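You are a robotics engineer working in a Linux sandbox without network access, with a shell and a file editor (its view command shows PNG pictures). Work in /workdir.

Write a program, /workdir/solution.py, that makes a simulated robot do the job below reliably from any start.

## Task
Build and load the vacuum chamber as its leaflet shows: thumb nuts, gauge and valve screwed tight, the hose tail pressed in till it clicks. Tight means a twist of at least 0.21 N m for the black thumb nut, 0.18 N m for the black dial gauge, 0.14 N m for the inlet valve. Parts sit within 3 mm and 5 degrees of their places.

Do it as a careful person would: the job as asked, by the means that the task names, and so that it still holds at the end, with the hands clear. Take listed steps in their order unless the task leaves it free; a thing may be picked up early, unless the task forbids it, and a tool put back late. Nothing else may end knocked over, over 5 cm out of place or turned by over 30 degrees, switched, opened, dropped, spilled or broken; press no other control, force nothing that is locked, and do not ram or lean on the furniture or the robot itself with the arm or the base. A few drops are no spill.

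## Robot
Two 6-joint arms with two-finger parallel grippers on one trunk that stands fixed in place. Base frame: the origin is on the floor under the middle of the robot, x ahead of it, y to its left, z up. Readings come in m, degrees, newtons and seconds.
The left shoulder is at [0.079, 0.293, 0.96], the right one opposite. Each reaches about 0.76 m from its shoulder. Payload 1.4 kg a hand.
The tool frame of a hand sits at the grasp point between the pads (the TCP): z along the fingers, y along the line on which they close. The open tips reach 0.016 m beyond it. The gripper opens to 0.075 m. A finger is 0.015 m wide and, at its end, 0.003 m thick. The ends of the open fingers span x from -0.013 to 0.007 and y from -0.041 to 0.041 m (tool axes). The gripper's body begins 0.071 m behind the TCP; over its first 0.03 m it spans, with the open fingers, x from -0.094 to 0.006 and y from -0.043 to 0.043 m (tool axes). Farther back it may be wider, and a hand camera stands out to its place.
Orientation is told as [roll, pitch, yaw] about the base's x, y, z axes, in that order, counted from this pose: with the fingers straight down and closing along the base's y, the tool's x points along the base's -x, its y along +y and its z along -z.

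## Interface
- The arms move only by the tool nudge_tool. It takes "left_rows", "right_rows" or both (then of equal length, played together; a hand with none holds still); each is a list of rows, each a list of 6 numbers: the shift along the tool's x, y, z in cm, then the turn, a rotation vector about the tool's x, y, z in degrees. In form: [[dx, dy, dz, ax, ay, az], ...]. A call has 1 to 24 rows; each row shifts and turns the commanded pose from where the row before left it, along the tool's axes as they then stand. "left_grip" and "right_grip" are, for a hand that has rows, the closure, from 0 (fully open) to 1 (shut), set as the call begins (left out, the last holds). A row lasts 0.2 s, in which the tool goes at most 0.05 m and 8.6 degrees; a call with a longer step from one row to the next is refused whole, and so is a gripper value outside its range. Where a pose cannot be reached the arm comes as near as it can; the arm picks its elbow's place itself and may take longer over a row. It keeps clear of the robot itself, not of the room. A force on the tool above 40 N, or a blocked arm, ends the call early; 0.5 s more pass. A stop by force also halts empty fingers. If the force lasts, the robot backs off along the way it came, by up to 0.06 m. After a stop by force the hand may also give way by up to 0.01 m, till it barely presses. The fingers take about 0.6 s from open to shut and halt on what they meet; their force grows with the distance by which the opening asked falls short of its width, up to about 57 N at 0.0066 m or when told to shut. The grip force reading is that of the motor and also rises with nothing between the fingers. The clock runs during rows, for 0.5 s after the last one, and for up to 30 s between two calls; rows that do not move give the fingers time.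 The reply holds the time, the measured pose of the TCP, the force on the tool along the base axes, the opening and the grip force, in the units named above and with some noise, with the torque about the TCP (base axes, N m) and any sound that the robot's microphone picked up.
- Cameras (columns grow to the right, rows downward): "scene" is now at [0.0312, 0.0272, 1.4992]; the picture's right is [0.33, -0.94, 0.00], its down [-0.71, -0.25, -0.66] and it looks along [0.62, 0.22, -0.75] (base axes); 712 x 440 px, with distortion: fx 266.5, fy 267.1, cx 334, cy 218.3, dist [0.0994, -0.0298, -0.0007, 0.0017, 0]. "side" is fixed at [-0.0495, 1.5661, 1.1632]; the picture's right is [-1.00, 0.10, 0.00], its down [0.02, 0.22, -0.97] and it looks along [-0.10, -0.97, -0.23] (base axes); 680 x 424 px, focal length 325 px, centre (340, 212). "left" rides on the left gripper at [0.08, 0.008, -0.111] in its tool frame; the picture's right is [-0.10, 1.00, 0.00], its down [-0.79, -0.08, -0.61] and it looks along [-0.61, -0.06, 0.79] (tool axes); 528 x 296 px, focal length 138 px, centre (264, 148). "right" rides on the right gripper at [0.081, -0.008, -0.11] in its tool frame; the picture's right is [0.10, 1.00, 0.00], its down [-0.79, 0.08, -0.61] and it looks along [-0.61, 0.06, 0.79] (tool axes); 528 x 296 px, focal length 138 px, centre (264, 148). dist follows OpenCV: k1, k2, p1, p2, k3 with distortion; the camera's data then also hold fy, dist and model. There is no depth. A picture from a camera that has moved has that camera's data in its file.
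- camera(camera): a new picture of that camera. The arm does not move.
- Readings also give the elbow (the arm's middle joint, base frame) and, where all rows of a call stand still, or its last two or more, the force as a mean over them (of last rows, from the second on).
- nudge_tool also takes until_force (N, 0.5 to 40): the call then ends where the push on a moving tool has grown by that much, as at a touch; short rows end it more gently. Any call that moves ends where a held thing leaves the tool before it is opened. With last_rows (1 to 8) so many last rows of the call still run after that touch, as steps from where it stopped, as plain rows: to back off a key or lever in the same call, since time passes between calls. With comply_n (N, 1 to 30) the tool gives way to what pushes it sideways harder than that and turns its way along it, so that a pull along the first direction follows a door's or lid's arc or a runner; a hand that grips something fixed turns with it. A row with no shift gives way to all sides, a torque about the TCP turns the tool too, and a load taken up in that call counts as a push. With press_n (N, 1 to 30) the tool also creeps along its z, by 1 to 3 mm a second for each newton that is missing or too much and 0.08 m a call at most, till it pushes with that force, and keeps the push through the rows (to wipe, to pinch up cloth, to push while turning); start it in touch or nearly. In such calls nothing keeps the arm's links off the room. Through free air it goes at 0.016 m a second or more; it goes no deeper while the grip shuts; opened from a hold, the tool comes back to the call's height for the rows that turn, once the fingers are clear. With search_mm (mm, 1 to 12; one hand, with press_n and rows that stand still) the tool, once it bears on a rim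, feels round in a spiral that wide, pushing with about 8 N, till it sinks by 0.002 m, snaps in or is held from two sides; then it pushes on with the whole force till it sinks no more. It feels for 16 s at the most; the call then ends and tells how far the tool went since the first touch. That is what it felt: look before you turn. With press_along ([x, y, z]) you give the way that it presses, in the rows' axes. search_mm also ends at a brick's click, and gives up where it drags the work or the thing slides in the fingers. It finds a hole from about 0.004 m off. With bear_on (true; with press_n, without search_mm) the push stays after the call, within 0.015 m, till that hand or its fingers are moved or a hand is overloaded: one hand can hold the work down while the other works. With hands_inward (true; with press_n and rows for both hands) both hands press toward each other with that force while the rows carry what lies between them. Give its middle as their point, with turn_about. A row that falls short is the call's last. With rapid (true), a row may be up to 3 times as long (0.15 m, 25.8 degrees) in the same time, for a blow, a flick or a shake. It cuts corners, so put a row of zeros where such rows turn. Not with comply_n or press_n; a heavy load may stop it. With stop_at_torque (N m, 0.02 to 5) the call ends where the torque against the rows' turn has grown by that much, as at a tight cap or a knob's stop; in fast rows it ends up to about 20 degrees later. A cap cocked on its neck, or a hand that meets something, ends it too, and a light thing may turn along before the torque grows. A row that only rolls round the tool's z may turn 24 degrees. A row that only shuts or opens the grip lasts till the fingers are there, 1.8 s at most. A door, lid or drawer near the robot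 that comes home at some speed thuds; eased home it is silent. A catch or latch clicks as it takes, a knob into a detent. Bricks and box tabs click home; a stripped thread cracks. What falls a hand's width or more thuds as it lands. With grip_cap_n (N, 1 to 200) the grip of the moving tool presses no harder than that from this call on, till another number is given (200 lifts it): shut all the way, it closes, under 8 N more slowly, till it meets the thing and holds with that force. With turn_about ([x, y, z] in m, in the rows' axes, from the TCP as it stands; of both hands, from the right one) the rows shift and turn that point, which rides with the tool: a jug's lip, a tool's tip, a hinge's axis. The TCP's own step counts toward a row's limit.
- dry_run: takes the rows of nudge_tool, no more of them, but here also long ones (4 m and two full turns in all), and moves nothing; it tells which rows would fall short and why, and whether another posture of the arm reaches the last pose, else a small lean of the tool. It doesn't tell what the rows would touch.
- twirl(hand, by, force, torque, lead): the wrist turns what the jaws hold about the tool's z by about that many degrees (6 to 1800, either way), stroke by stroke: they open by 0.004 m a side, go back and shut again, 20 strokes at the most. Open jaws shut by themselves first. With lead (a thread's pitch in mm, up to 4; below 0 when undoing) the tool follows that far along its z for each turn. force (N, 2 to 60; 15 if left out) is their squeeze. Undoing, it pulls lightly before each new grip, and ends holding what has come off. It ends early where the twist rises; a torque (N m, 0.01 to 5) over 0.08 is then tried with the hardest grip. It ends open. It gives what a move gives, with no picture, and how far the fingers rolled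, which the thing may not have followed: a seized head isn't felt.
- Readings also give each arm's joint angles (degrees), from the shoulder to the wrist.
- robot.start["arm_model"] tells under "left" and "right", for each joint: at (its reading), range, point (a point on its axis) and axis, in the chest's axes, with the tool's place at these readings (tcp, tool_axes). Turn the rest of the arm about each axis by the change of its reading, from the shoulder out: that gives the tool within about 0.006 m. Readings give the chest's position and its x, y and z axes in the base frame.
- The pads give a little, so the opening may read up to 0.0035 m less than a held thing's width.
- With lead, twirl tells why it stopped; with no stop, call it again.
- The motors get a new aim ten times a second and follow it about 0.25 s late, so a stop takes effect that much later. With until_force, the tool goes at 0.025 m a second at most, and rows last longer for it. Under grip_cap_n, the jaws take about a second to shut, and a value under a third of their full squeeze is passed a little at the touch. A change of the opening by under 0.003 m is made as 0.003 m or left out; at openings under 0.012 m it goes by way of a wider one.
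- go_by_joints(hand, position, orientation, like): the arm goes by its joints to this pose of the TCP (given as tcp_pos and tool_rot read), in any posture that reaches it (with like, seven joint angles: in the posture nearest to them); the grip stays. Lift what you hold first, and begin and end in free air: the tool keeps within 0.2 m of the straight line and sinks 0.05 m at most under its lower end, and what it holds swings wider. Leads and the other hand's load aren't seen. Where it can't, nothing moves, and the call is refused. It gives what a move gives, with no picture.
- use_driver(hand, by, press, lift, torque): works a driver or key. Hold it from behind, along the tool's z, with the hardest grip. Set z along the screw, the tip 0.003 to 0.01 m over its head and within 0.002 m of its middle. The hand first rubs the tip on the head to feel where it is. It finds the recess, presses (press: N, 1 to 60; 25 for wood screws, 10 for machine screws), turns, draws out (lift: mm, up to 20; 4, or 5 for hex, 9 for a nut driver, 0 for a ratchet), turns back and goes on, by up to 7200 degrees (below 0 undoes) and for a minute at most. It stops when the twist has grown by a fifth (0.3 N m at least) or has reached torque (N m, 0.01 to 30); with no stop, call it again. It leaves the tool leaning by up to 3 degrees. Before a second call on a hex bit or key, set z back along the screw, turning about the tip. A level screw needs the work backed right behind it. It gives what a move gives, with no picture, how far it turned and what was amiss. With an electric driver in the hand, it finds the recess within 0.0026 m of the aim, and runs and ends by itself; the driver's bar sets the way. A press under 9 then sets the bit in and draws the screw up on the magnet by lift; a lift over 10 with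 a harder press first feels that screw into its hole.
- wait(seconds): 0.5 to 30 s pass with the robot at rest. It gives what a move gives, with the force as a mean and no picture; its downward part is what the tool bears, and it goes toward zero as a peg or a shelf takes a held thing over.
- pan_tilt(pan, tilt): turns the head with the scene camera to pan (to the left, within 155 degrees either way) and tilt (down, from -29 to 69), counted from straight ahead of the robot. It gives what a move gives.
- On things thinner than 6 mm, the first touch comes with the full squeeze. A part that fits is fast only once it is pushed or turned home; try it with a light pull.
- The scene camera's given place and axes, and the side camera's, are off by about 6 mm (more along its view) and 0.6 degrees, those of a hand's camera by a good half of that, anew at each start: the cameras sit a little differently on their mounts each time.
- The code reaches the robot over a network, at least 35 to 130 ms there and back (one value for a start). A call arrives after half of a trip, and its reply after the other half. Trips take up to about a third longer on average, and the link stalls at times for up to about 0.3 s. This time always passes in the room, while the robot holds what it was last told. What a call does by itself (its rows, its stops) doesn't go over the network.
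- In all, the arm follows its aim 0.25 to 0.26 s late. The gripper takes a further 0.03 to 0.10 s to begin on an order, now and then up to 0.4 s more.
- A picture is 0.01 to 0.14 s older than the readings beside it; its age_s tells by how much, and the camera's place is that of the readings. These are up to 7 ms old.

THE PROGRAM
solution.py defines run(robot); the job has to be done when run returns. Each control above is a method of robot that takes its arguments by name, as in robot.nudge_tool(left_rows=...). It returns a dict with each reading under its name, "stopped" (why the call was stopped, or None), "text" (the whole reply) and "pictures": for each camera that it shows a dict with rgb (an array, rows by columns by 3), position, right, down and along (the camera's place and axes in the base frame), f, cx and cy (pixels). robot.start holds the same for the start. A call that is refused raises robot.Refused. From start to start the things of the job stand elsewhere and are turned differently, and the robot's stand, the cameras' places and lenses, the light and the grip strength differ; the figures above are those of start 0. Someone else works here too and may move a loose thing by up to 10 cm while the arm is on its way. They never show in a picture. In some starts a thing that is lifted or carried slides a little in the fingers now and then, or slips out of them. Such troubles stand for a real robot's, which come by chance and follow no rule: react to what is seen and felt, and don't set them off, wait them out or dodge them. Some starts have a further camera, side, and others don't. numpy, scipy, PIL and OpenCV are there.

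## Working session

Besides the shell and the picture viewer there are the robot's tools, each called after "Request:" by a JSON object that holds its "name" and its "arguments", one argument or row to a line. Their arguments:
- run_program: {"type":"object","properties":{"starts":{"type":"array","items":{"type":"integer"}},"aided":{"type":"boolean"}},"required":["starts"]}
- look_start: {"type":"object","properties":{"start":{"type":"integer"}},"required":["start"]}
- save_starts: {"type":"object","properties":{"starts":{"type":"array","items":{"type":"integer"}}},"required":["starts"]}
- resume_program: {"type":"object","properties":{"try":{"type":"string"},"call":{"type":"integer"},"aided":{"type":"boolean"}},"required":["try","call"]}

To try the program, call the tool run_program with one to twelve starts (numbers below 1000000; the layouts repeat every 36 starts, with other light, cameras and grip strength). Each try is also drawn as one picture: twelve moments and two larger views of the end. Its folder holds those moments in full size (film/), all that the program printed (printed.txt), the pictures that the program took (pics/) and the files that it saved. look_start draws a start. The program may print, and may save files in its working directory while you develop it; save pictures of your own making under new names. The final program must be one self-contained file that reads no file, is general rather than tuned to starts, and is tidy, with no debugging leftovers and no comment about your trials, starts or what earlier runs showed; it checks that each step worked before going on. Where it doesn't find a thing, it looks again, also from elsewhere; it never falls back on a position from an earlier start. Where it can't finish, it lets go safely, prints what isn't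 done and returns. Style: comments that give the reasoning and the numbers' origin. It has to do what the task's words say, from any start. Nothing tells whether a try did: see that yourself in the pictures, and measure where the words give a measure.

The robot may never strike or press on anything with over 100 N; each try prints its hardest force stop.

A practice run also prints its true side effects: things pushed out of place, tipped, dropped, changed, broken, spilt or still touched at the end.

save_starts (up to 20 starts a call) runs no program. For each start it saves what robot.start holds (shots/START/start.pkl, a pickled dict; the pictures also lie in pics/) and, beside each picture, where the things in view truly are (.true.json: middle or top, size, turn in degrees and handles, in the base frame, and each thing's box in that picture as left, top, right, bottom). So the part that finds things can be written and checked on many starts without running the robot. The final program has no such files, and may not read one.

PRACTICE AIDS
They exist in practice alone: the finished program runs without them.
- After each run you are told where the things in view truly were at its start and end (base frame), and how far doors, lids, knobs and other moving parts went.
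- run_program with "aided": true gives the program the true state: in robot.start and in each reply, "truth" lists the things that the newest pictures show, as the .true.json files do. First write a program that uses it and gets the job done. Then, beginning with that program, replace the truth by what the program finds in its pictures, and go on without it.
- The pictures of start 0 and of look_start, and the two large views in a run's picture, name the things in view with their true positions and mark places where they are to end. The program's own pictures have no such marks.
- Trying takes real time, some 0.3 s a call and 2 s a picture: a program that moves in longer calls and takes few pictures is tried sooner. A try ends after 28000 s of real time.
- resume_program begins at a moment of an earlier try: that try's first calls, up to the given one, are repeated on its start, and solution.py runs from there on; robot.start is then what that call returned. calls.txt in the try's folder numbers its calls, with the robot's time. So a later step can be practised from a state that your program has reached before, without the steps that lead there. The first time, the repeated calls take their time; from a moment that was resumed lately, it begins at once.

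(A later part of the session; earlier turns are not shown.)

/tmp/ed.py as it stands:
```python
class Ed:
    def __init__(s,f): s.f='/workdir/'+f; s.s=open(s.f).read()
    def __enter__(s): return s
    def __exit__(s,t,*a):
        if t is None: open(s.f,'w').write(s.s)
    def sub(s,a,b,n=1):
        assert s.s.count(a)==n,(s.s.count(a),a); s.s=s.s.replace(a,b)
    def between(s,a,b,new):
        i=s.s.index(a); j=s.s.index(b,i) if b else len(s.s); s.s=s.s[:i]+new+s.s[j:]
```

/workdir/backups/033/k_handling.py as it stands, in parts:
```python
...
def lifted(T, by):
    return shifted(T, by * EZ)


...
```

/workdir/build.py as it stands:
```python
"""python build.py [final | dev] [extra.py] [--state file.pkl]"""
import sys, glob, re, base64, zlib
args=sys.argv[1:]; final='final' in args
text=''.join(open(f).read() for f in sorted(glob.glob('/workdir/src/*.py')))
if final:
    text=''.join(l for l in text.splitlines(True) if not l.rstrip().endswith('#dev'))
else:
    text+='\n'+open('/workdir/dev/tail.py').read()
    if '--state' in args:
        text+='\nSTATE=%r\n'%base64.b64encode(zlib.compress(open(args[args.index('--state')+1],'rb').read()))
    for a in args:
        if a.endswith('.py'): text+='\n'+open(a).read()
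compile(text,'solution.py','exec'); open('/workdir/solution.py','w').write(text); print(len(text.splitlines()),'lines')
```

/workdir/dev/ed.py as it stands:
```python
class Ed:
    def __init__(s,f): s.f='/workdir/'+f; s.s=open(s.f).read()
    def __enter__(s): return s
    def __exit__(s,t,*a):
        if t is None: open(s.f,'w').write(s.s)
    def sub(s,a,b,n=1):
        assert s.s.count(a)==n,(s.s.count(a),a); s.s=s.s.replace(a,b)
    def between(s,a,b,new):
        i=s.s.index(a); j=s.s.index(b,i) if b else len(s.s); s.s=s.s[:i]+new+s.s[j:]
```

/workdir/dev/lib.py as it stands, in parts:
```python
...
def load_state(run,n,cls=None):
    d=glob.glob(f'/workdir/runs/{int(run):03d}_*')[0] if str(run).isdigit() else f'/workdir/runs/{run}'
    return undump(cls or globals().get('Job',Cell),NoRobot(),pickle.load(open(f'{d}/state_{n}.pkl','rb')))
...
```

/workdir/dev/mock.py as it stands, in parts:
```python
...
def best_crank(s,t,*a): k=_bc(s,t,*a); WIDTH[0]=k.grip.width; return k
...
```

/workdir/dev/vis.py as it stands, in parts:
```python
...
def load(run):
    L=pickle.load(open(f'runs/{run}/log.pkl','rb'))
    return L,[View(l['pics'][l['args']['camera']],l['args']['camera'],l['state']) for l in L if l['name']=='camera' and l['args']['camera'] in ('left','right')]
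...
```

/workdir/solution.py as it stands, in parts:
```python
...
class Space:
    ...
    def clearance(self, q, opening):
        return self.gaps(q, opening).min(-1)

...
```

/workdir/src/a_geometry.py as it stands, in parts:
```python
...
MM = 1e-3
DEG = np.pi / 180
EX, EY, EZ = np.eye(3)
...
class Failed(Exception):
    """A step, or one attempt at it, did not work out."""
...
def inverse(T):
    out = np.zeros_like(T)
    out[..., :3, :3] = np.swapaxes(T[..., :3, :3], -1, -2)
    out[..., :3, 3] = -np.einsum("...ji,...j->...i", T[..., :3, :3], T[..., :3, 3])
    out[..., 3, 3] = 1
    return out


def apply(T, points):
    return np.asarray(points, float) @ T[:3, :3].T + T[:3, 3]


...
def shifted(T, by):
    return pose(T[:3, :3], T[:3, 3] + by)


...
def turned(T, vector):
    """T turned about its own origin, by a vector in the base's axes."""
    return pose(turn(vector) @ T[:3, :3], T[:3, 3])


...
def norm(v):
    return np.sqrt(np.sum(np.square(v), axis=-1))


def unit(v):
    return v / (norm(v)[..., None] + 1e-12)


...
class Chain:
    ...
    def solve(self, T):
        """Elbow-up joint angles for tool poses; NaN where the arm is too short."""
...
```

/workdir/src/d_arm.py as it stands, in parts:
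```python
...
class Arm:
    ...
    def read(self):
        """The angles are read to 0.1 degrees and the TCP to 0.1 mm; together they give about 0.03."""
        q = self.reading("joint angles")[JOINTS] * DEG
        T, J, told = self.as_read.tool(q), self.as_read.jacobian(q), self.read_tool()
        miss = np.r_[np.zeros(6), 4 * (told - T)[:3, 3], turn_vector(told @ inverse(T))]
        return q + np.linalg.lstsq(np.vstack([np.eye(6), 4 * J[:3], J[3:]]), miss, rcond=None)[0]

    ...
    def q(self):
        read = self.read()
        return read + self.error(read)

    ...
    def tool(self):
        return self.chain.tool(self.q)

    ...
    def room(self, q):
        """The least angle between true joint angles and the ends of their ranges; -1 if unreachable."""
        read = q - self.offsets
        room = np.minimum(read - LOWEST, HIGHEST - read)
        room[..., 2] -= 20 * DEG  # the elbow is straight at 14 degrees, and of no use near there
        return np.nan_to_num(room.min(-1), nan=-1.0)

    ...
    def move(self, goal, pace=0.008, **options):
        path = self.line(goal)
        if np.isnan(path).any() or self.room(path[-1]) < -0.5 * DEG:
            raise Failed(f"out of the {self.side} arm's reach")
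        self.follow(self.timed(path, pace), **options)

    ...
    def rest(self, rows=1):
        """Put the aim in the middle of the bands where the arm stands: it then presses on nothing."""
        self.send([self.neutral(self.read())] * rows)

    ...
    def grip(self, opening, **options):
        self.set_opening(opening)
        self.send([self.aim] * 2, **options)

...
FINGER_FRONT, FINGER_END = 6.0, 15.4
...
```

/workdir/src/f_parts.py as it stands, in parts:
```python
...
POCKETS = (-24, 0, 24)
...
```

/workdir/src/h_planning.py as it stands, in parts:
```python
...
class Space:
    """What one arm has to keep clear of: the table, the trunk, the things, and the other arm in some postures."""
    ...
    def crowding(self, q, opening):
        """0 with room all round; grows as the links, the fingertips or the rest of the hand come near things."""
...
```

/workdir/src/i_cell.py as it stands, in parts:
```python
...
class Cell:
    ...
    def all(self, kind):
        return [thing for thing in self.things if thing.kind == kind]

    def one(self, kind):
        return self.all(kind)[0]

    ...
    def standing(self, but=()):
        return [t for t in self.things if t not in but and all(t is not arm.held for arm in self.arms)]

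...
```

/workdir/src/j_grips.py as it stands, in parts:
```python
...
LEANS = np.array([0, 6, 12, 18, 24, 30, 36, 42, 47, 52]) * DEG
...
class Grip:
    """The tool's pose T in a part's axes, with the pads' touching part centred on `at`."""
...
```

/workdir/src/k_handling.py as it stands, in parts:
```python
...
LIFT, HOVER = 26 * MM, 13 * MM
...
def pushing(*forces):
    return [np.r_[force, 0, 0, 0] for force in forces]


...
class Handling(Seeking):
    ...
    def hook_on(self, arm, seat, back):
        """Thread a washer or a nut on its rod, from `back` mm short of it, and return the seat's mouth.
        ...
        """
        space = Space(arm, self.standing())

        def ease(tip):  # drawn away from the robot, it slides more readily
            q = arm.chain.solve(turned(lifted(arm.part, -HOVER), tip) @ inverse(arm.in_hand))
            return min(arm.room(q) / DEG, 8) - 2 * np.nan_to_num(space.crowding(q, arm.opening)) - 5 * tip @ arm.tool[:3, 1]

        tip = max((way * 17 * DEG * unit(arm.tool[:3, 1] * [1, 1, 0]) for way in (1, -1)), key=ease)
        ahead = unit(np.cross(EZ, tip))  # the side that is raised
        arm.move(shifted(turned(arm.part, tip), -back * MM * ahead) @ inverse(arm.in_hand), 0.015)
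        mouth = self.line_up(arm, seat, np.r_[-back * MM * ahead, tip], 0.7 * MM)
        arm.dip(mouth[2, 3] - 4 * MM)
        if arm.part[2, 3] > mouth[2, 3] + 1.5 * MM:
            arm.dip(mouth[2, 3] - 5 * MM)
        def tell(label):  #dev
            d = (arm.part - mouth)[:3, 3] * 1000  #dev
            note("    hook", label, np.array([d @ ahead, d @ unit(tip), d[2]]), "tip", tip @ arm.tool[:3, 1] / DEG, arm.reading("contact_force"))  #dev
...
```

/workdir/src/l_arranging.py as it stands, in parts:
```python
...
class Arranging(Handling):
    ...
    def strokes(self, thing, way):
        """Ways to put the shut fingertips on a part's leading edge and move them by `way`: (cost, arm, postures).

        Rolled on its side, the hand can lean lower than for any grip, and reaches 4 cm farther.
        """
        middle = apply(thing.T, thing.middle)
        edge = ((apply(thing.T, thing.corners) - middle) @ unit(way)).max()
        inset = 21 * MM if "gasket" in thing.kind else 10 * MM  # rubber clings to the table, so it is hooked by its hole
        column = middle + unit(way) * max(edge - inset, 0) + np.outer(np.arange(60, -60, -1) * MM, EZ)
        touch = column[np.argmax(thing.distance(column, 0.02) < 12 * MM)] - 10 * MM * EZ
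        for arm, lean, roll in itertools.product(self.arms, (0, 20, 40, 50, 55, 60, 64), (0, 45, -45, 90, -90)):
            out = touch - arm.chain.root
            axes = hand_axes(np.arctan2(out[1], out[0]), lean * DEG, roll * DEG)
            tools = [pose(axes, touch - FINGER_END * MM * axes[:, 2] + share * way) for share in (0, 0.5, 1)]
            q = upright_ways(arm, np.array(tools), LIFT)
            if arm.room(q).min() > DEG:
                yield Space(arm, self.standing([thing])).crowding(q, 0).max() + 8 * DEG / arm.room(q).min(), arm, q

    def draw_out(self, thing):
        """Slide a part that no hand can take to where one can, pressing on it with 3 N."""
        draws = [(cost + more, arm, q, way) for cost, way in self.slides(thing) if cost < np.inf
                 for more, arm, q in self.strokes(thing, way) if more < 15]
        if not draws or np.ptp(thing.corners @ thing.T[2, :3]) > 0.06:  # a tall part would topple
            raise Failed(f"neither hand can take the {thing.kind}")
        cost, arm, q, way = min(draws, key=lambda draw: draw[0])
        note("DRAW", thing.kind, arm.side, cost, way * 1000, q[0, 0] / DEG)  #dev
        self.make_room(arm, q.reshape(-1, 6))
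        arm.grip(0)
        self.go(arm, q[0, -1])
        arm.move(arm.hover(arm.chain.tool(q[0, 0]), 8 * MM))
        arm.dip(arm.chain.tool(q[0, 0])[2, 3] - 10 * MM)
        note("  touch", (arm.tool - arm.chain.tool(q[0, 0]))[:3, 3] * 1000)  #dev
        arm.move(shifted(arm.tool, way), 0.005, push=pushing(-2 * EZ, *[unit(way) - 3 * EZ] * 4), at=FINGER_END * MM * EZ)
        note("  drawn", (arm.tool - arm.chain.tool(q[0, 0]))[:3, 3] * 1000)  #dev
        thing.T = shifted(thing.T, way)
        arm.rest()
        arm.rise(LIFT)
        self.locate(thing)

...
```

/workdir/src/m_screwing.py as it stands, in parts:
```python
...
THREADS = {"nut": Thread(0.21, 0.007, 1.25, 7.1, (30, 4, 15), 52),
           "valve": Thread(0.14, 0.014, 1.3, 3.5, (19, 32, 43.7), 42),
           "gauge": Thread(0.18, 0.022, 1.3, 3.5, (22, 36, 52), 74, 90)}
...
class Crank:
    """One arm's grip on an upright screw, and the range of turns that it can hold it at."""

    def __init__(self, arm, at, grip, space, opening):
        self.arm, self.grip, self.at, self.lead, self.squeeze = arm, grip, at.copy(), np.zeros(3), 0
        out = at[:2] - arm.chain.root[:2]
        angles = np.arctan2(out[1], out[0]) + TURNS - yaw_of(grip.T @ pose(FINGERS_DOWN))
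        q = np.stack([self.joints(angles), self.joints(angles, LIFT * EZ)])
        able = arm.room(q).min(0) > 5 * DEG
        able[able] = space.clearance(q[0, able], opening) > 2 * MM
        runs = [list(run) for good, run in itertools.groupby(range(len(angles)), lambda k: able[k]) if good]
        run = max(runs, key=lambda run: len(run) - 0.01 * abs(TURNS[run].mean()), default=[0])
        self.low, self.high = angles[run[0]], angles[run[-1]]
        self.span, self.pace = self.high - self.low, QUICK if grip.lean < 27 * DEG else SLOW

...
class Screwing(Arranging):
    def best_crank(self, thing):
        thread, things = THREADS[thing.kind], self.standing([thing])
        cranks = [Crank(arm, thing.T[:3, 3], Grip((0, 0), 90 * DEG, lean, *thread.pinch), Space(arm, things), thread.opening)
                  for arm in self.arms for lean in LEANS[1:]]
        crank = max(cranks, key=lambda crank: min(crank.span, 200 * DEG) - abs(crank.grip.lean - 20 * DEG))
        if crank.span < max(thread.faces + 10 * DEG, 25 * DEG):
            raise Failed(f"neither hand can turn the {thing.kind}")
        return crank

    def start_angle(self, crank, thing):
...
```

```bash
cd /workdir && export OMP_NUM_THREADS=1
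cat > /tmp/b.py <<'E'
import re,pickle,glob,numpy as np
np.set_printoptions(precision=1,suppress=True,linewidth=170)
R=[]
for d in sorted(glob.glob('runs/04[67]_*')+glob.glob('runs/050_*')):
    try: L=pickle.load(open(d+'/log.pkl','rb'))
    except Exception as e: continue
    S={};st={}
    for l in L: st={**st,**{k:v for k,v in l['reply'].items() if 'joint' in k or 'chest' in k}}; S[l['n']]=st
    last=-99
    for line in open(d+'/notes.txt'):
        m=re.match(r'\s*(\d+)\s+anchor (\w+) \[(.*?)\] \[(.*?)\] (\S+)',line)
        if m:
            n=int(m[1]); q=np.array(S[n][m[2]+'_joint angles']); e=np.array(m[3].split(),float); R.append((q[3],np.linalg.norm(e),float(m[5])))
            if (q[3]<42 or np.linalg.norm(e)>9) and float(m[5])>.4 and n-last>60: print(d[5:],n,m[2],q[[0,1,3,4,5,6]],e,m[5],np.array(S[n]['chest position'])*1000); last=n
R=np.array(R)
for a,b in ((0,35),(35,40),(40,45),(45,50),(50,55),(55,60),(60,70),(70,180)):
    s=R[(R[:,0]>=a)&(R[:,0]<b)]; print(a,b,len(s),np.percentile(s[:,1],[50,90,100]),round((s[:,2]<.4).mean(),2))
E
timeout 40 python /tmp/b.py | cut -c1-170 | tail -70
```

```text
046_start26 961 right [30.4 62.1 26.3 58.8 76.9  5.3] [-1.9 -0.2 -1. ] 0.87 [ -0.1   0.2 960.1]
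046_start26 1091 right [29.5 53.5 36.9 53.1 75.7 -0.4] [-1.8 -0.2 -1.3] 0.82 [ -0.1   0.2 960.1]
046_start27 165 right [ 41.6  61.6  23.3  72.8  61.1 -45. ] [-2.8 -0.3 -1.6] 0.89 [ -0.1  -0.  960. ]
046_start27 263 right [ 37.7  51.3  39.2  73.4  63.9 -51.5] [-2.7 -0.  -1. ] 0.92 [ -0.1  -0.  960. ]
046_start27 662 left [ 30.8  51.9  40.   81.9 120.4  81.4] [-2.1  2.4 -0.8] 0.84 [ -0.1  -0.  960. ]
046_start27 724 left [ 28.4  53.   39.1  82.3 114.3  79.7] [-2.5  2.1 -1.1] 0.81 [ -0.1  -0.  960. ]
046_start27 895 right [47.6 47.9 39.4 57.3 89.9  4.7] [-3.  -1.6 -1.4] 0.97 [ -0.1  -0.  960. ]
046_start28 61 right [ 15.6  64.8  38.5  51.7  59.6 -36.3] [ 0.5 -0.9  0. ] 0.70 [ -0.1  -0.  959.9]
046_start28 190 right [44.4 49.7 41.7 79.2 97.9 40.7] [-0.2 -0.4 -2.4] 0.80 [ -0.1  -0.  959.9]
046_start30 871 right [51.3 45.7 39.9 70.5 89.2  3.1] [ 0.1 -0.9 -0.3] 0.94 [  0.2   0.1 960.3]
046_start31 187 right [ 44.4  57.   36.6  59.4  60.6 -36.9] [-0.6  0.5 -0.2] 0.86 [ -0.1  -0.1 960.1]
046_start31 304 right [ 44.5  56.7  37.1  59.1  60.3 -37.4] [-1.1  0.6 -0.2] 0.88 [ -0.1  -0.1 960.1]
046_start31 1032 right [50.4 51.1 36.3 56.2 88.1  1.4] [-2.1  0.9 -0.4] 0.94 [ -0.1  -0.1 960.1]
046_start32 175 right [ 46.4  58.8  31.4  63.7 121.3  48.4] [-1.3 -1.6 -0.9] 0.65 [ -0.2  -0.2 960.1]
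046_start32 792 right [ 50.2  51.7  41.6  67.  118.2  54.7] [ 0.1 -1.9  0.1] 0.68 [ -0.2  -0.2 960.1]
046_start32 979 left [ 25.7  57.3  31.   82.8 117.   71.3] [-1.4 -0.2 -0.3] 0.93 [ -0.2  -0.2 960.1]
046_start32 1043 left [ 41.   52.6  39.2  81.8 117.8  77.2] [-0.9  0.7 -1.2] 0.69 [ -0.2  -0.2 960.1]
046_start32 1110 right [ 28.4  54.4  39.   81.8  51.9 -80.9] [-2.5  0.3 -1.9] 0.62 [ -0.2  -0.2 960.1]
046_start32 1190 right [44.1 51.3 40.9 63.7 88.4  3.9] [-2.2 -0.8 -1.9] 0.69 [ -0.2  -0.2 960.1]
046_start33 851 left [33.4 45.  40.8 74.8 90.3  4.7] [-0.3  0.5 -0.8] 0.84 [  0.1  -0.  960.2]
047_start108 234 right [ 42.   50.   39.2  76.2  70.4 -58. ] [-1.2 -0.5 -0.7] 0.93 [  0.2   0.1 960.1]
047_start108 313 right [30.5 65.  33.5 59.4 80.2 -6.1] [-0.8 -0.8 -2.9] 0.88 [  0.2   0.1 960.1]
047_start108 898 right [50.3 46.3 39.8 61.5 89.6 -1.1] [-1.9 -2.3 -2.1] 0.92 [  0.2   0.1 960.1]
047_start108 985 right [44.6 43.4 39.  70.8 89.4 -2.4] [-2.  -1.7 -1.8] 0.89 [  0.2   0.1 960.1]
047_start109 936 right [51.8 48.9 33.1 71.7 88.4 -2.1] [0.6 2.  0.3] 0.92 [  0.1  -0.1 959.8]
047_start110 187 right [ 48.3  53.8  41.6  52.8 118.6  40.7] [-1.1 -1.  -1. ] 0.88 [  0.   -0.  960.1]
047_start110 289 right [ 49.   57.   27.3  68.  115.3  44.2] [-1.9 -1.8 -2. ] 0.86 [  0.   -0.  960.1]
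047_start110 660 left [ 22.7  52.   40.1  81.7 113.   69.3] [-3.5  4.2  1.1] 0.85 [  0.   -0.  960.1]
047_start110 723 left [ 42.4  53.5  39.6  82.9 125.6  78.5] [-1.5  3.9  0.3] 0.74 [  0.   -0.  960.1]
047_start110 787 left [ 40.4  53.5  39.4  82.8 119.6  77. ] [-1.6  3.9 -0.4] 0.74 [  0.   -0.  960.1]
047_start110 1012 left [ 30.9  47.3  40.9  82.  118.3  65.4] [-2.3  5.  -0.3] 0.78 [  0.   -0.  960.1]
047_start111 632 right [ 20.1  57.1  36.7  66.1  45.7 -59.8] [-1.1 -0.1 -0.4] 0.79 [ -0.1  -0.  959.9]
047_start111 708 right [ 20.2  56.1  40.   63.6  45.7 -59.8] [ 0.2 -1.1 -0.6] 0.72 [ -0.1  -0.  959.9]
047_start113 765 right [ 26.   59.   29.5  81.8  53.2 -75.4] [-0.5  2.5  1.3] 0.76 [  0.2  -0.  960.2]
047_start113 836 right [ 26.1  57.6  33.6  78.6  53.3 -75. ] [-0.4  1.   0.7] 0.72 [  0.2  -0.  960.2]
047_start113 992 right [41.5 45.7 38.7 76.9 88.3  0.5] [-0.5 -1.1 -0.2] 0.88 [  0.2  -0.  960.2]
047_start114 836 right [ 26.7  56.4  35.2  79.9  55.1 -71.6] [-1.4  1.2  1.3] 0.73 [  0.   -0.1 960. ]
047_start114 917 right [ 26.7  55.6  38.4  77.3  55.2 -71.5] [-0.8 -0.   1.1] 0.75 [  0.   -0.1 960. ]
047_start115 223 right [ 36.7  56.1  36.8  60.6  55.2 -47.8] [-1.   0.3 -1.2] 0.86 [  0.1  -0.  959.9]
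047_start115 698 left [ 33.6  56.6  31.7  78.2 124.6  72.6] [ 4.5 -1.4  5.1] 0.54 [  0.1  -0.  959.9]
047_start115 795 left [ 33.7  56.9  33.1  76.1 124.5  72. ] [ 3.6 -0.5  3.5] 0.49 [  0.1  -0.  959.9]
047_start115 910 left [ 40.   46.1  41.7  82.4 119.1  77.2] [ 2.5  1.9 -0.6] 0.79 [  0.1  -0.  959.9]
047_start115 992 right [44.2 56.1 28.4 63.7 90.2  2. ] [-0.1 -0.1 -0.5] 0.89 [  0.1  -0.  959.9]
047_start115 1067 right [39.  45.  39.8 65.6 88.5 -1.2] [ 0.4 -0.  -0.7] 0.80 [  0.1  -0.  959.9]
047_start116 206 right [ 37.9  54.8  38.7  58.5  57.8 -50.9] [-1.4  0.7  0.1] 0.81 [  0.2   0.2 960. ]
047_start116 287 right [ 37.2  54.4  34.1  66.3  60.6 -53.4] [-2.2  1.2  0.2] 0.88 [  0.2   0.2 960. ]
047_start116 825 left [ 31.7  57.8  28.1  77.9 123.3  69.2] [-1.2  2.9 -0.9] 0.86 [  0.2   0.2 960. ]
047_start116 911 left [ 33.9  60.4  29.1  79.3 130.4  76.7] [-1.1  1.2 -0.2] 0.74 [  0.2   0.2 960. ]
047_start116 1041 left [ 37.9  46.6  41.9  82.3 118.6  74.9] [-1.2  1.2 -0.5] 0.78 [  0.2   0.2 960. ]
047_start116 1102 right [45.8 54.4 27.8 61.7 92.1 -1.3] [-1.7  0.2  0.1] 0.82 [  0.2   0.2 960. ]
047_start117 902 right [ 34.   56.3  32.7  56.1  64.4 -17.6] [-3.3  0.6  1.5] 0.66 [ -0.   -0.2 959.9]
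047_start117 1057 right [49.6 50.5 31.9 78.1 88.3  1.5] [-1.8 -1.5 -0. ] 0.90 [ -0.   -0.2 959.9]
047_start117 1118 right [49.6 57.7 23.5 83.9 88.4  2. ] [-2.6 -2.7  2.5] 0.78 [ -0.   -0.2 959.9]
047_start35 290 right [ 48.9  60.3  25.5  79.1 101.4  31.3] [-1.7  0.8 -2.7] 0.84 [  0.1  -0.  959.9]
047_start35 671 left [ 35.5  51.9  38.4  82.3 114.2  80.2] [-1.1  0.8 -1.1] 0.99 [  0.1  -0.  959.9]
047_start35 817 left [ 37.6  53.1  39.   83.  120.6  87.8] [-0.5  0.6 -0.8] 0.81 [  0.1  -0.  959.9]
050_start157 827 right [ 38.5  56.2  39.3  49.7  50.  -42.4] [-1.5  0.5 -0.8] 0.86 [ -0.1   0.1 960. ]
050_start157 932 right [ 35.5  55.3  34.8  65.1  55.7 -51.2] [-1.4  0.2 -0.6] 0.89 [ -0.1   0.1 960. ]
050_start163 548 right [32.6 52.6 37.7 59.9 91.8  2.1] [10.4 -3.7  1. ] 0.77 [  0.2  -0.2 960. ]
050_start163 645 right [31.4 54.7 32.5 62.4 91.3  0.8] [12.9 -2.7  0.8] 0.76 [  0.2  -0.2 960. ]
050_start163 1066 right [ 23.5  57.6  33.5  68.7  50.7 -69.1] [16.2 -3.7 -0.7] 0.48 [  0.2  -0.2 960. ]
0 35 49 [ 3.1  7.  16.6] 0.14
35 40 51 [ 2.2 10.9 14.6] 0.04
40 45 61 [2.2 3.9 5.6] 0.0
45 50 100 [1.7 2.7 3.4] 0.0
50 55 162 [1.9 3.7 6.2] 0.0
55 60 184 [1.6 2.9 6. ] 0.0
60 70 409 [1.5 2.9 4.9] 0.0
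70 180 2903 [1.5 3.  8.3] 0.0
```

```bash
cd /workdir && export OMP_NUM_THREADS=1
cat > /tmp/e.py <<'E'
exec(open('dev/ed.py').read())
with Ed('src/m_screwing.py') as e:
    e.sub('''    """One arm's grip on an upright screw, and the range of turns that it can hold it at."""

    def __init__(self, arm, at, grip, space, opening):''','''    """One arm's grip on an upright screw, and the range of turns that it can hold it at with the elbow `bent`."""

    def __init__(self, arm, at, grip, space, opening, bent):''')
    e.sub("able = arm.room(q).min(0) > 5 * DEG","able = ((arm.room(q) > 5 * DEG) & (q[..., 2] > bent)).all(0)")
    e.sub('''        thread, things = THREADS[thing.kind], self.standing([thing])
        cranks = [Crank(arm, thing.T[:3, 3], Grip((0, 0), 90 * DEG, lean, *thread.pinch), Space(arm, things), thread.opening)
                  for arm in self.arms for lean in LEANS[1:]]
        crank = max(cranks, key=lambda crank: min(crank.span, 200 * DEG) - abs(crank.grip.lean - 20 * DEG))
        if crank.span < max(thread.faces + 10 * DEG, 25 * DEG):
            raise Failed(f"neither hand can turn the {thing.kind}")
        return crank
''','''        """Stretched out, an arm creeps and may lie over a centimetre from where it is read; that is the last resort."""
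        thread, things = THREADS[thing.kind], self.standing([thing])
        grips = [Grip((0, 0), 90 * DEG, lean, *thread.pinch) for lean in LEANS[1:]]
        for bent, least in ((46 * DEG, 70 * DEG), (0, 25 * DEG)):
            cranks = [Crank(arm, thing.T[:3, 3], grip, Space(arm, things), thread.opening, bent)
                      for arm in self.arms for grip in grips]
            crank = max(cranks, key=lambda crank: min(crank.span, 200 * DEG) - abs(crank.grip.lean - 20 * DEG))
            if crank.span >= max(thread.faces + 10 * DEG, least):
                return crank
        raise Failed(f"neither hand can turn the {thing.kind}")
''')
with Ed('src/k_handling.py') as e:
    e.sub('''            q = arm.chain.solve(turned(lifted(arm.part, -HOVER), tip) @ inverse(arm.in_hand))
            return min(arm.room(q) / DEG, 8) - 2 * np.nan_to_num(space.crowding(q, arm.opening)) - 5 * tip @ arm.tool[:3, 1]
''','''            start = shifted(arm.part, -back * MM * unit(np.cross(EZ, tip)))
            q = arm.chain.solve(np.array([turned(T, tip) for T in (start, lifted(arm.part, -HOVER))]) @ inverse(arm.in_hand))
            if arm.room(q).min() < 0:
                return -np.inf
            return min(arm.room(q).min() / DEG, 8) - 2 * space.crowding(q[1], arm.opening) - 5 * tip @ arm.tool[:3, 1]
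''')
with Ed('src/l_arranging.py') as e:
    e.sub('''        column = middle + unit(way) * max(edge - inset, 0) + np.outer(np.arange(60, -60, -1) * MM, EZ)
''','''        spot = middle + unit(way) * max(edge - inset, 0)
        if thing.kind == "cradle":  # the fingertips would slide off its narrow rim, so it is hooked by a pocket
            spot = max(apply(thing.T, np.outer(POCKETS, EX) * MM + thing.middle), key=lambda pocket: pocket @ way)
        column = spot + np.outer(np.arange(60, -60, -1) * MM, EZ)
''')
    e.sub('''        arm.move(shifted(arm.tool, way), 0.005, push=pushing(-2 * EZ, *[unit(way) - 3 * EZ] * 4), at=FINGER_END * MM * EZ)
''','''        touch = arm.tool
        arm.move(shifted(touch, way), 0.005, push=pushing(-2 * EZ, *[unit(way) - 3 * EZ] * 4), at=FINGER_END * MM * EZ)
''')
    e.sub('''        thing.T = shifted(thing.T, way)
        arm.rest()
''','''        slid_off = (touch - arm.tool)[2, 3] > 12 * MM
        thing.T, thing.sought = thing.T if slid_off else shifted(thing.T, way), False
        arm.rest()
''')
E
python /tmp/e.py
cat > /tmp/a.py <<'E'
exec(open('/workdir/dev/lib.py').read())
import re
c=load_state('050_start157',107); t=c.one('cradle')
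print('draws',[(round(m,1),a.side) for m,a,q in c.strokes(t,-.07*EX) if m<15])
c=load_state('050_start163',549); arm=c.arms[1]; space=Space(arm,c.standing())
for way in (1,-1):
    tip=way*17*DEG*unit(arm.tool[:3,1]*[1,1,0]); start=shifted(arm.part,-4*MM*unit(np.cross(EZ,tip)))
    q=arm.chain.solve(np.array([turned(T,tip) for T in (start,lifted(arm.part,-HOVER))])@inverse(arm.in_hand)); print('hook',way,arm.room(q)/DEG,q[:,2]/DEG,space.crowding(q[1],arm.opening),arm.q/DEG, np.isnan(arm.line(arm.chain.tool(q[0]))).any() if np.isfinite(q[0]).all() else None)
def cr(run,n,kinds):
    c=load_state(run,n)
    for t in c.things:
        if t.kind in kinds and t.fitted:
            k=c.best_crank(t); print(run,t.kind,k.arm.side,round(k.span/DEG),round(k.grip.lean/DEG),end=' | ')
    print()
cr('050_start163',939,['nut'])
for run in ('047_start110','047_start113','047_start115','047_start116'):
    N=open(f'runs/{run}/notes.txt').read(); print(re.findall(r'CRANK (\w+ \w+ \d+)\.\d+ (\d+)',N)[2:])
    cr(run,int(re.findall(r'(\d+) CHECKPOINT done nut',N)[-1]),['nut']); cr(run,int(re.findall(r'(\d+) CHECKPOINT done gauge',N)[-1]),['gauge'])
E
(timeout 80 python dev/mock.py 6 dev/full.py 2>&1 | tail -3 | cut -c1-200) & timeout 70 python /tmp/a.py 2>&1 | cut -c1-260; wait
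```

```text
draws [(np.float64(1.1), 'right'), (np.float64(0.6), 'right'), (np.float64(1.4), 'right'), (np.float64(13.1), 'right'), (np.float64(0.7), 'right'), (np.float64(3.2), 'right')]
hook 1 [-57.3 -57.3] [nan nan] nan [30.81 54.31 38.85 62.25 89.53  1.31] None
hook -1 [61.07 61.62] [83.35 83.9 ] 99.0 [30.81 54.31 38.85 62.25 89.53  1.31] False
050_start163 nut right 215 18 | 050_start163 nut left 200 18 | 050_start163 nut right 120 47 | 
[('nut left 150', '36'), ('nut left 215', '18'), ('nut left 150', '30'), ('nut left 150', '30'), ('nut left 215', '18'), ('valve left 160', '24'), ('gauge left 130', '30')]
047_start110 nut left 215 18 | 047_start110 nut left 140 30 | 047_start110 nut left 140 36 | 
047_start110 gauge left 140 42 | 
[('nut right 140', '36'), ('nut right 215', '18'), ('nut left 215', '18'), ('nut right 140', '36'), ('nut right 215', '18'), ('valve right 160', '24'), ('gauge left 140', '24')]
047_start113 nut right 215 18 | 047_start113 nut left 215 18 | 047_start113 nut right 130 42 | 
047_start113 gauge left 140 24 | 
[('nut left 140', '36'), ('nut left 140', '36'), ('nut left 200', '18'), ('nut left 215', '18'), ('nut left 140', '36'), ('nut left 200', '18'), ('valve left 150', '30'), ('gauge left 160', '18')]
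047_start115 nut left 200 18 | 047_start115 nut left 215 18 | 047_start115 nut left 130 42 | 
047_start115 gauge left 160 18 | 
[('nut left 130', '36'), ('nut left 130', '36'), ('nut left 225', '6'), ('nut left 215', '18'), ('nut left 140', '42'), ('nut left 225', '6'), ('valve left 140', '30'), ('gauge left 150', '24')]
047_start116 nut left 190 12 | 047_start116 nut left 215 18 | 047_start116 nut left 130 47 | 
047_start116 gauge left 150 24 | 
The chamber is built and loaded.
1014 wall 70.64 cpu 69.13
calls 1014 sim s 2058
```

```bash
cd /workdir && export OMP_NUM_THREADS=1
cat > /tmp/e.py <<'E'
exec(open('dev/ed.py').read())
with Ed('src/k_handling.py') as e:
    e.sub("            if arm.room(q).min() < 0:\n","            if arm.room(q).min() < 0 or space.clearance(q[0], arm.opening) < -5 * MM:\n")
    e.sub("        ahead = unit(np.cross(EZ, tip))  # the side","        if ease(tip) == -np.inf:\n            raise Failed(f\"the {arm.held.kind} can't be tipped with this grip\")\n        ahead = unit(np.cross(EZ, tip))  # the side")
E
python /tmp/e.py
cat > /tmp/a.py <<'E'
exec(open('/workdir/dev/lib.py').read())
for n in (549,487,520,660,737,794):
    c=load_state('050_start163',n); arm=[a for a in c.arms if a.held][0]
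    def mv(goal,*a,**k):
        q=arm.chain.solve(goal); raise Failed(f'ok room {arm.room(q)/DEG:.0f} clear {Space(arm,c.standing()).clearance(q,arm.opening)*1000:.1f}')
    arm.move=mv
    try: c.hook_on(arm,None,4)
    except Failed as f: print(n,arm.held.kind,f)
E
timeout 30 python /tmp/a.py; python build.py final; grep -cE "note\(|checkpoint|snapshot|traceback|#dev|open\(|pickle" solution.py; python -c "import solution; print('imports')"; wc -l solution.py; awk 'length>125' solution.py | wc -l; mkdir -p backups/051 && cp -r src solution.py backups/051/
```

```text
549 washer ok room 61 clear 10.4
487 washer ok room 41 clear 11.1
520 washer ok room 58 clear 9.5
660 nut ok room 32 clear 12.7
737 nut ok room 48 clear 10.8
794 nut ok room 50 clear 11.4
3357 lines
0
imports
3357 solution.py
3
```

Request:
{"name": "run_program", "arguments": {
  "starts": [128,129]
}}

```text
start 128: the program ran to its end; ended at 655 s after 176 calls; force stops 0; side effects: none; picture: runs/051_start128/film.png
truly, at the start (base frame, m): chamber base middle [0.495, -0.041, 0.82], turned -81.0 degrees; flat black gasket middle [0.398, 0.3, 0.754], turned -76.0 degrees; red rim gasket middle [0.647, 0.3, 0.745], turned 81.0 degrees; clear chamber tube middle [0.536, 0.149, 0.795], turned -94.0 degrees; white blank cradle middle [0.418, 0.157, 0.75], turned -95.0 degrees; steel sinker weight middle [0.339, 0.106, 0.752], turned -154.0 degrees; chamber lid middle [0.588, -0.233, 0.76], turned -93.0 degrees; maple pen blank middle [0.424, -0.35, 0.785], turned -80.0 degrees; maple pen blank middle [0.431, -0.395, 0.785], turned -80.0 degrees; maple pen blank middle [0.439, -0.439, 0.785], turned -80.0 degrees; wide steel washer middle [0.333, -0.214, 0.767],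 turned -80.0 degrees; wide steel washer middle [0.343, -0.269, 0.767], turned -80.0 degrees; wide steel washer middle [0.352, -0.324, 0.767], turned -80.0 degrees; blue sealing ring middle [0.362, -0.379, 0.767], turned -80.0 degrees; blue sealing ring middle [0.371, -0.435, 0.767], turned -80.0 degrees; black thumb nut middle [0.344, -0.059, 0.747], turned -161.0 degrees
truly, at the end (base frame, m): chamber base middle [0.495, -0.041, 0.82], turned -81.0 degrees; flat black gasket middle [0.398, 0.3, 0.754], turned -76.0 degrees; red rim gasket middle [0.647, 0.3, 0.745], turned 81.0 degrees; clear chamber tube middle [0.536, 0.149, 0.795], turned -94.0 degrees; white blank cradle middle [0.526, 0.379, 0.75], turned 0.0 degrees; steel sinker weight middle [0.286, 0.161, 0.752], turned -120.0 degrees; chamber lid middle [0.588, -0.233, 0.76], turned -93.0 degrees; maple pen blank middle [0.424, -0.35, 0.785], turned -80.0 degrees; maple pen blank middle [0.431, -0.395, 0.785], turned -80.0 degrees; maple pen blank middle [0.439, -0.439, 0.785], turned -80.0 degrees; wide steel washer middle [0.333, -0.214, 0.767], turned -80.0 degrees; wide steel washer middle [0.343, -0.269, 0.767], turned -80.0 degrees; wide steel washer middle [0.352, -0.324, 0.767], turned -80.0 degrees; blue sealing ring middle [0.362, -0.379, 0.767], turned -80.0 degrees; blue sealing ring middle [0.371, -0.435, 0.767], turned -80.0 degrees; black thumb nut middle [0.36, 0.153, 0.747], turned -141.0 degrees
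Trouble with the base: no way to draw the base near.
Trouble with the base: no way to draw the base near.
Trouble with the base: no way to draw the base near.
Trouble with the base: no way to draw the base near.
Trouble with the base: no way to draw the base near.
Trouble with the base: no way to draw the base near.
Trouble with the base: no way to draw the base near.
Trouble with the base: no way to draw the base near.
Trouble with the base: no way to draw the base near.
Stopped: no way to draw the base near. Not done: base, black gasket, cradle, blank, blank, blank, sinker, tube, red gasket, lid, washer, washer, washer, nut, nut, nut, ring, ring, valve, gauge, tail.

start 129: the program ran to its end; ended at 2354 s after 1042 calls; force stops 0; side effects: none; picture: runs/051_start129/film.png
truly, at the start (base frame, m): chamber base middle [0.485, 0.005, 0.82], turned 89.0 degrees; flat black gasket middle [0.451, 0.382, 0.754], turned -71.0 degrees; red rim gasket middle [0.686, 0.379, 0.745], turned -61.0 degrees; clear chamber tube middle [0.65, 0.21, 0.795], turned -98.0 degrees; white blank cradle middle [0.418, 0.237, 0.75], turned 155.0 degrees; steel sinker weight middle [0.621, 0.031, 0.752], turned 88.0 degrees; chamber lid middle [0.572, -0.206, 0.76], turned -92.0 degrees; maple pen blank middle [0.433, -0.303, 0.785], turned -94.0 degrees; maple pen blank middle [0.43, -0.348, 0.785], turned -94.0 degrees; maple pen blank middle [0.427, -0.393, 0.785], turned -94.0 degrees; wide steel washer middle [0.377, -0.149, 0.767], turned -94.0 degrees; wide steel washer middle [0.373, -0.205, 0.767], turned -94.0 degrees; wide steel washer middle [0.37, -0.26, 0.767], turned -94.0 degrees; blue sealing ring middle [0.366, -0.316, 0.767], turned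 -94.0 degrees; blue sealing ring middle [0.362, -0.372, 0.767], turned -94.0 degrees; black thumb nut middle [0.334, 0.332, 0.747], turned 145.0 degrees
truly, at the end (base frame, m): chamber base middle [0.427, 0.004, 0.82], turned 87.0 degrees; flat black gasket middle [0.428, 0.003, 0.755], turned -104.0 degrees; red rim gasket middle [0.425, 0.004, 0.866], turned -94.0 degrees; clear chamber tube middle [0.426, 0.004, 0.812], turned -123.0 degrees; white blank cradle middle [0.426, 0.003, 0.763], turned 87.0 degrees; steel sinker weight middle [0.428, 0.004, 0.842], turned 87.0 degrees; chamber lid middle [0.413, 0.005, 0.879], turned 87.0 degrees; maple pen blank middle [0.427, 0.027, 0.797], turned -4.0 degrees; maple pen blank middle [0.426, 0.003, 0.797], turned -3.0 degrees; maple pen blank middle [0.425, -0.021, 0.797], turned -3.0 degrees; black thumb nut middle [0.471, -0.055, 0.886], turned 162.0 degrees; black thumb nut middle [0.477, 0.058, 0.886], turned 78.0 degrees; black thumb nut middle [0.353, 0.008, 0.886], turned -50.0 degrees; black dial gauge middle [0.424, -0.028, 0.917], turned -147.0 degrees; inlet valve middle [0.423, 0.034, 0.905], turned -65.0 degrees; push-in hose tail middle [0.428, 0.036, 0.943], turned -60.0 degrees
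Trouble with the blank: the blank does not go into its seat.
The chamber is built and loaded.
```

```bash
cd /workdir; uptime; ls runs/ | grep -E "start(20|56|92)$"; ls runs/051_start128 runs/051_start128/film | head -30 | tr '\n' ' '; ls -l --time-style=full-iso runs/051_start128/printed.txt runs/051_start129/printed.txt | cut -c30-; sed -n 1,200p dev/mock.py | cut -c1-220 | head -70
```

```text
 17:05:46 up 20:13,  0 users,  load average: 0.19, 0.17, 0.11
035_start20
039_start20
043_start92
runs/051_start128: calls.txt film film.png pics printed.txt solution.py  runs/051_start128/film: 00_0s.png 01_12s.png 02_38s.png 03_60s.png 04_104s.png 05_148s.png 06_182s.png 07_232s.png 08_276s.png 09_384s.png 10_561s.png 11_655s.png 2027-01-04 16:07:14.652183544 +0000 runs/051_start128/printed.txt
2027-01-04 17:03:33.716326067 +0000 runs/051_start129/printed.txt
"""kinematic smoke test: python dev/mock.py START [dev/tX.py]"""
exec(open('/workdir/dev/lib.py').read())
import time
S=int(sys.argv[1]); st=pickle.load(open(f'/workdir/shots/{S}/start.pkl','rb')); N=[0,0]
class Robot:
    class Refused(Exception): pass
    start=st
    def __init__(s):
        s.r=dict(st); s.q={h:np.array(st[h+'_joint angles'])[JOINTS]*DEG for h in('left','right')}; s.cmd={h:Chain(h).tool(s.q[h]) for h in s.q}; s.turns=0
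    def out(s,**k): N[0]+=1; return {**s.r,'stopped':None,'text':'','pictures':st['pictures'],**k}
    def nudge_tool(s,**a):
        text=''
        for h in s.q:
            if h+'_rows' not in a: continue
            ch=Chain(h); assert 1<=len(a[h+'_rows'])<=24; N[1]+=len(a[h+'_rows'])*.2+.7
            for r in np.array(a[h+'_rows']).round(2):
                assert np.isfinite(r).all() and norm(r[:3])<=5*(3 if a.get('rapid') else 1) and norm(r[3:])<=8.6*(3 if a.get('rapid') else 1)
                s.cmd[h]=s.cmd[h]@nudged(np.r_[r[:3]/100,r[3:]*DEG]); aim=ch.solve(s.cmd[h]); ld=ch.loads(s.q[h]); w=TRAIL+TRAIL_GROWTH*abs(ld); aim=aim+SAG*ld; s.q[h]=np.clip(s.q[h],aim-w,aim+w)
            T=ch.tool(s.q[h]); j=np.zeros(7); j[JOINTS]=s.q[h]/DEG; g=a[h+'_grip']
            s.r.update({h+'_joint angles':list(j),h+'_tcp_pos':list(T[:3,3]),h+'_tool_rot':list(Rotation.from_matrix(T[:3,:3]@FINGERS_DOWN).as_euler('xyz',degrees=True)),h+'_opening':WIDTH[0] if g>.99 else (1-g)*.075})
            s.turns+=1; s.r[h+'_moment']=[0,0,.4 if s.turns%7>4 else .05]
        return s.out(heard='snap' if s.turns%9==0 else None)
    def camera(s,camera): return s.out()
    def pan_tilt(s,**k): return s.out()
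    def wait(s,**k): return s.out()
    def go_by_joints(s,hand,**k): s.cmd[hand]=Chain(hand).tool(s.q[hand]); return s.out()
WIDTH=[0]; WEIGHTS.clear()
class Fit:
    def __init__(s,views,solids,T,*a,**k): s.T,s.match,s.seen,s.odds=T,.9,.9,1
_co=Handling.close_on
def close_on(s,arm,t,g): WIDTH[0]=g.width; _co(s,arm,t,g)
Handling.close_on=close_on
_bc=Screwing.best_crank
def best_crank(s,t,*a): k=_bc(s,t,*a); WIDTH[0]=k.grip.width; return k
Screwing.best_crank=best_crank
_ho=Handling.hook_on
Handling.hook_on=lambda s,arm,seat,back: s.line_up(arm,seat)
_tb=Screwing.turn_by; TB=[0]
def turn_by(s,*a):
    r=_tb(s,*a); TB[0]+=1
    if TB[0] in (1,2,6,7): raise Failed('mock slip')
    return r
Screwing.turn_by=turn_by
_lo=Handling.lower
Handling.lower=lambda s,*a:(_lo(s,*a),True)[1]
Outline.best_slide=lambda s,T,r:(np.zeros(3),1)
def survey(s):
    c=load_state('fake',S); s.things,s.front,s.left_end=c.things,c.front,c.left_end
    s.things.append(Thing('leaflet',flat(s.front+.44,.15,TABLE)))
    for a in s.arms: s.park(a)
Cell.survey=survey; Seeking.locate=lambda s,t: None
def save_log(): pass
_note=note
def note(*a):
    if '-v' in sys.argv or (str(a[0])+' .').split()[0] in('GAVE','FAILED','Traceback','wall','DRAG','ASIDE','no'): _note(N[0],*a)
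for a in sys.argv[2:]:
    if a.endswith('.py'): exec(open(a).read())
run(Robot()); print('calls',N[0],'sim s',round(N[1]))
```

View /workdir/runs/051_start128/film.png

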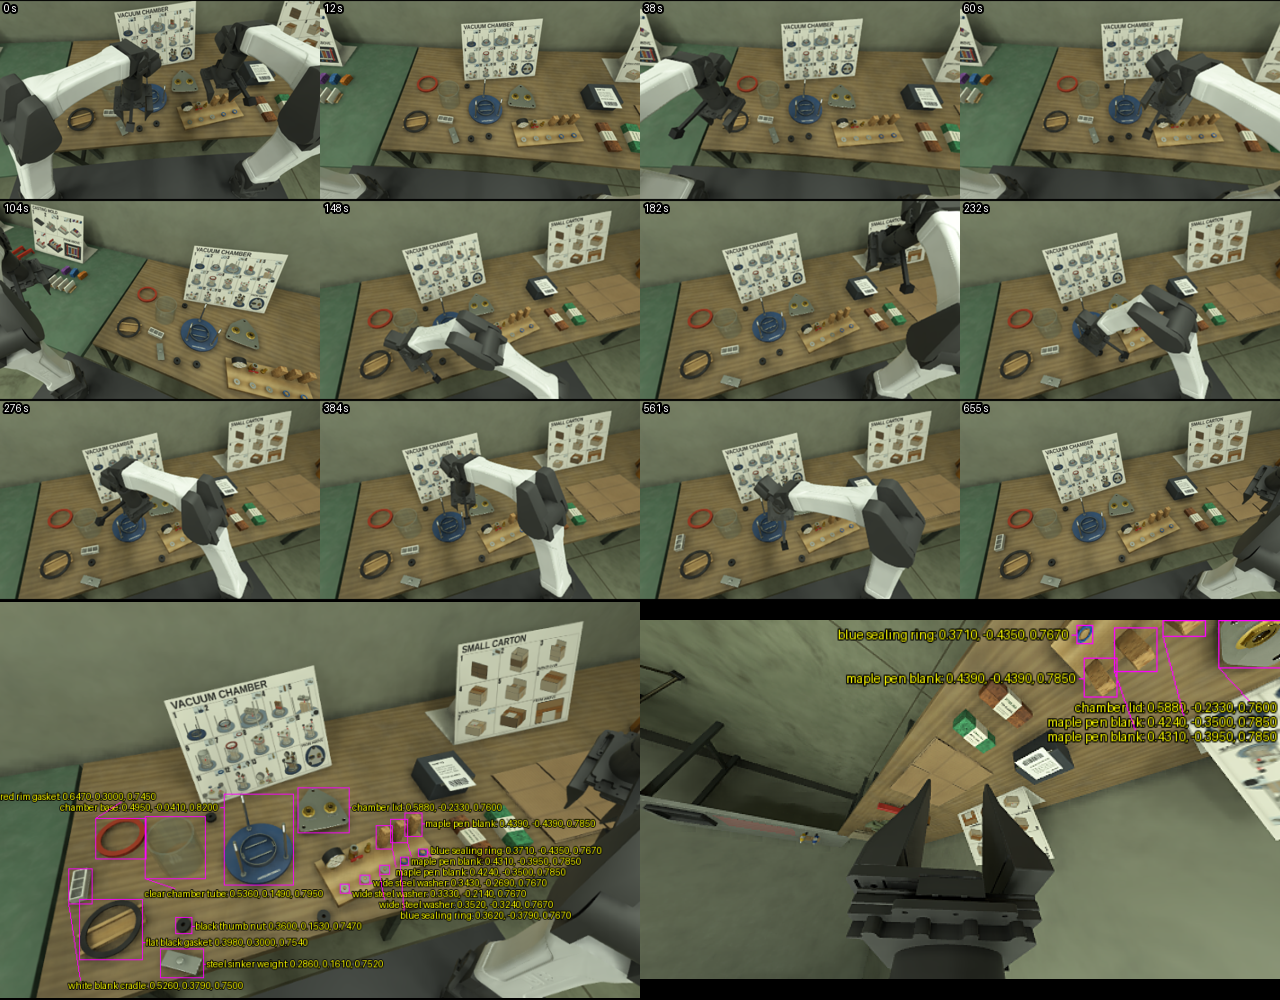

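```bash
cd /workdir && export OMP_NUM_THREADS=1; ls runs/051_start128/pics | grep png | head -24 | tr '\n' ' '; cat $(ls runs/051_start128/pics/*_left.json | head -1) | tr -d ' \n' | cut -c1-500; echo; grep -n "class View" -A22 src/c_vision.py; grep -n "def table_edges" -A16 src/g_finding.py; grep -n "SITE\|DRAG" runs/043_start92/notes.txt runs/039_start20/notes.txt | cut -c1-150; ls runs/043_start92/state_* | sort -t_ -k3 -n | head -3
```

```text
000_left.png 000_right.png 000_scene.png 000_side.png 008_scene.png 010_left.png 013_left.png 015_left.png 018_left.png 021_left.png 023_left.png 026_left.png 030_right.png 032_right.png 035_right.png 037_right.png 040_right.png 042_right.png 045_right.png 049_scene.png 052_scene.png 056_right.png 058_right.png 068_right.png {"position":[0.191,0.0271,1.0737],"right":[0.1136,0.9936,-0.0014],"down":[0.7721,-0.0874,0.6295],"along":[0.6253,-0.0726,-0.777],"f":137.8,"cx":264.0,"cy":148.0,"age_s":0.022}

14:class View:
15-    """One picture as a pinhole camera at the pose T (x right, y down, z ahead)."""
16-
17-    def __init__(self, picture):
18-        self.f = picture["f"]
19-        self.middle = np.array([picture["cx"], picture["cy"]]) - 0.5  # counted from pixel centres
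20-        self.K = np.array([[self.f, 0, self.middle[0]], [0, self.f, self.middle[1]], [0, 0, 1]])
21-        self.rgb = np.ascontiguousarray(picture["rgb"])
22-        self.free = np.ones(self.rgb.shape[:2], np.uint8)  # 0 where the robot is in the way
23-        if "dist" in picture:
24-            lens = self.K.copy()
25-            lens[1, 1] = picture.get("fy", self.f)
26-            maps = cv2.initUndistortRectifyMap(lens, np.array(picture["dist"], float), None, self.K,
27-                                               self.free.shape[::-1], cv2.CV_32FC1)
28-            self.rgb = cv2.remap(self.rgb, *maps, cv2.INTER_CUBIC)
29-            self.free = cv2.erode(cv2.remap(self.free, *maps, cv2.INTER_NEAREST), np.ones((5, 5)))
30-        axes = np.array([picture["right"], picture["down"], picture["along"]]).T
31-        self.T = pose(Rotation.from_matrix(axes).as_matrix(), picture["position"])
32-        self.arm, self.shares, self.hues = None, {}, {}  # the last two: colour maps, made when needed
33-        self.hands = []  # other hands that stood in the picture, as (solids, pose)
34-        self.balance(np.ones(3))
35-
36-    def balance(self, gains):
143:def table_edges(view):
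144-    """The x of the table's front edge and the y of its left end: where the wood's colour ends."""
145-    view.shares = view.shares or colour_shares(view)
146-    xs, ys = np.arange(0.1, 0.6, 4 * MM), np.arange(-0.3, 0.9, 4 * MM)
147-    pixels = view.project(grid(xs, ys, TABLE)).reshape(len(ys), len(xs), 2)
148-    wood = (sample(view.shares["wood"] + view.shares["pale"], pixels) > 0.7) & view.usable(pixels)
149-    front = np.argmax(wood[ys < 0.35].mean(0) > 0.55)
150-    return xs[front], ys[np.flatnonzero(wood[:, front + 2:].mean(1) > 0.5)[-1]]
151-
152-
153-def find_leaflet(view, front):
154-    """The leaflet stands behind the parts, 0.44 m wide and leaning back by 35 degrees. Wood shows round its foot."""
155-    places = grid(front + np.arange(0.3, 0.6, 0.006), np.arange(-0.2, 0.45, 0.01), TABLE)
156-    wood, up = view.shares["wood"] + view.shares["pale"], turn(35 * DEG * EY) @ EZ
157-
158-    def wood_along(yaw, inset):
159-        line = [inset * up + y * EY for y in np.linspace(-0.2, 0.2, 21)]
runs/043_start92/notes.txt:63:  40 SITE [0.44 0.01 0.74]
runs/043_start92/notes.txt:88:  81 DRAG right 10.50 47.00 [-55.61  51.86  -0.15] [ 39.56 -22.56  29.77]
runs/039_start20/notes.txt:24:  36 SITE [ 0.38 -0.01  0.74]
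runs/039_start20/notes.txt:55:  99 DRAG left 12.09 47.00 [-118.35   33.72   -0.3 ] [30.82 33.56 29.72]
runs/043_start92/state_112.pkl
runs/043_start92/state_119.pkl
runs/043_start92/state_132.pkl
```

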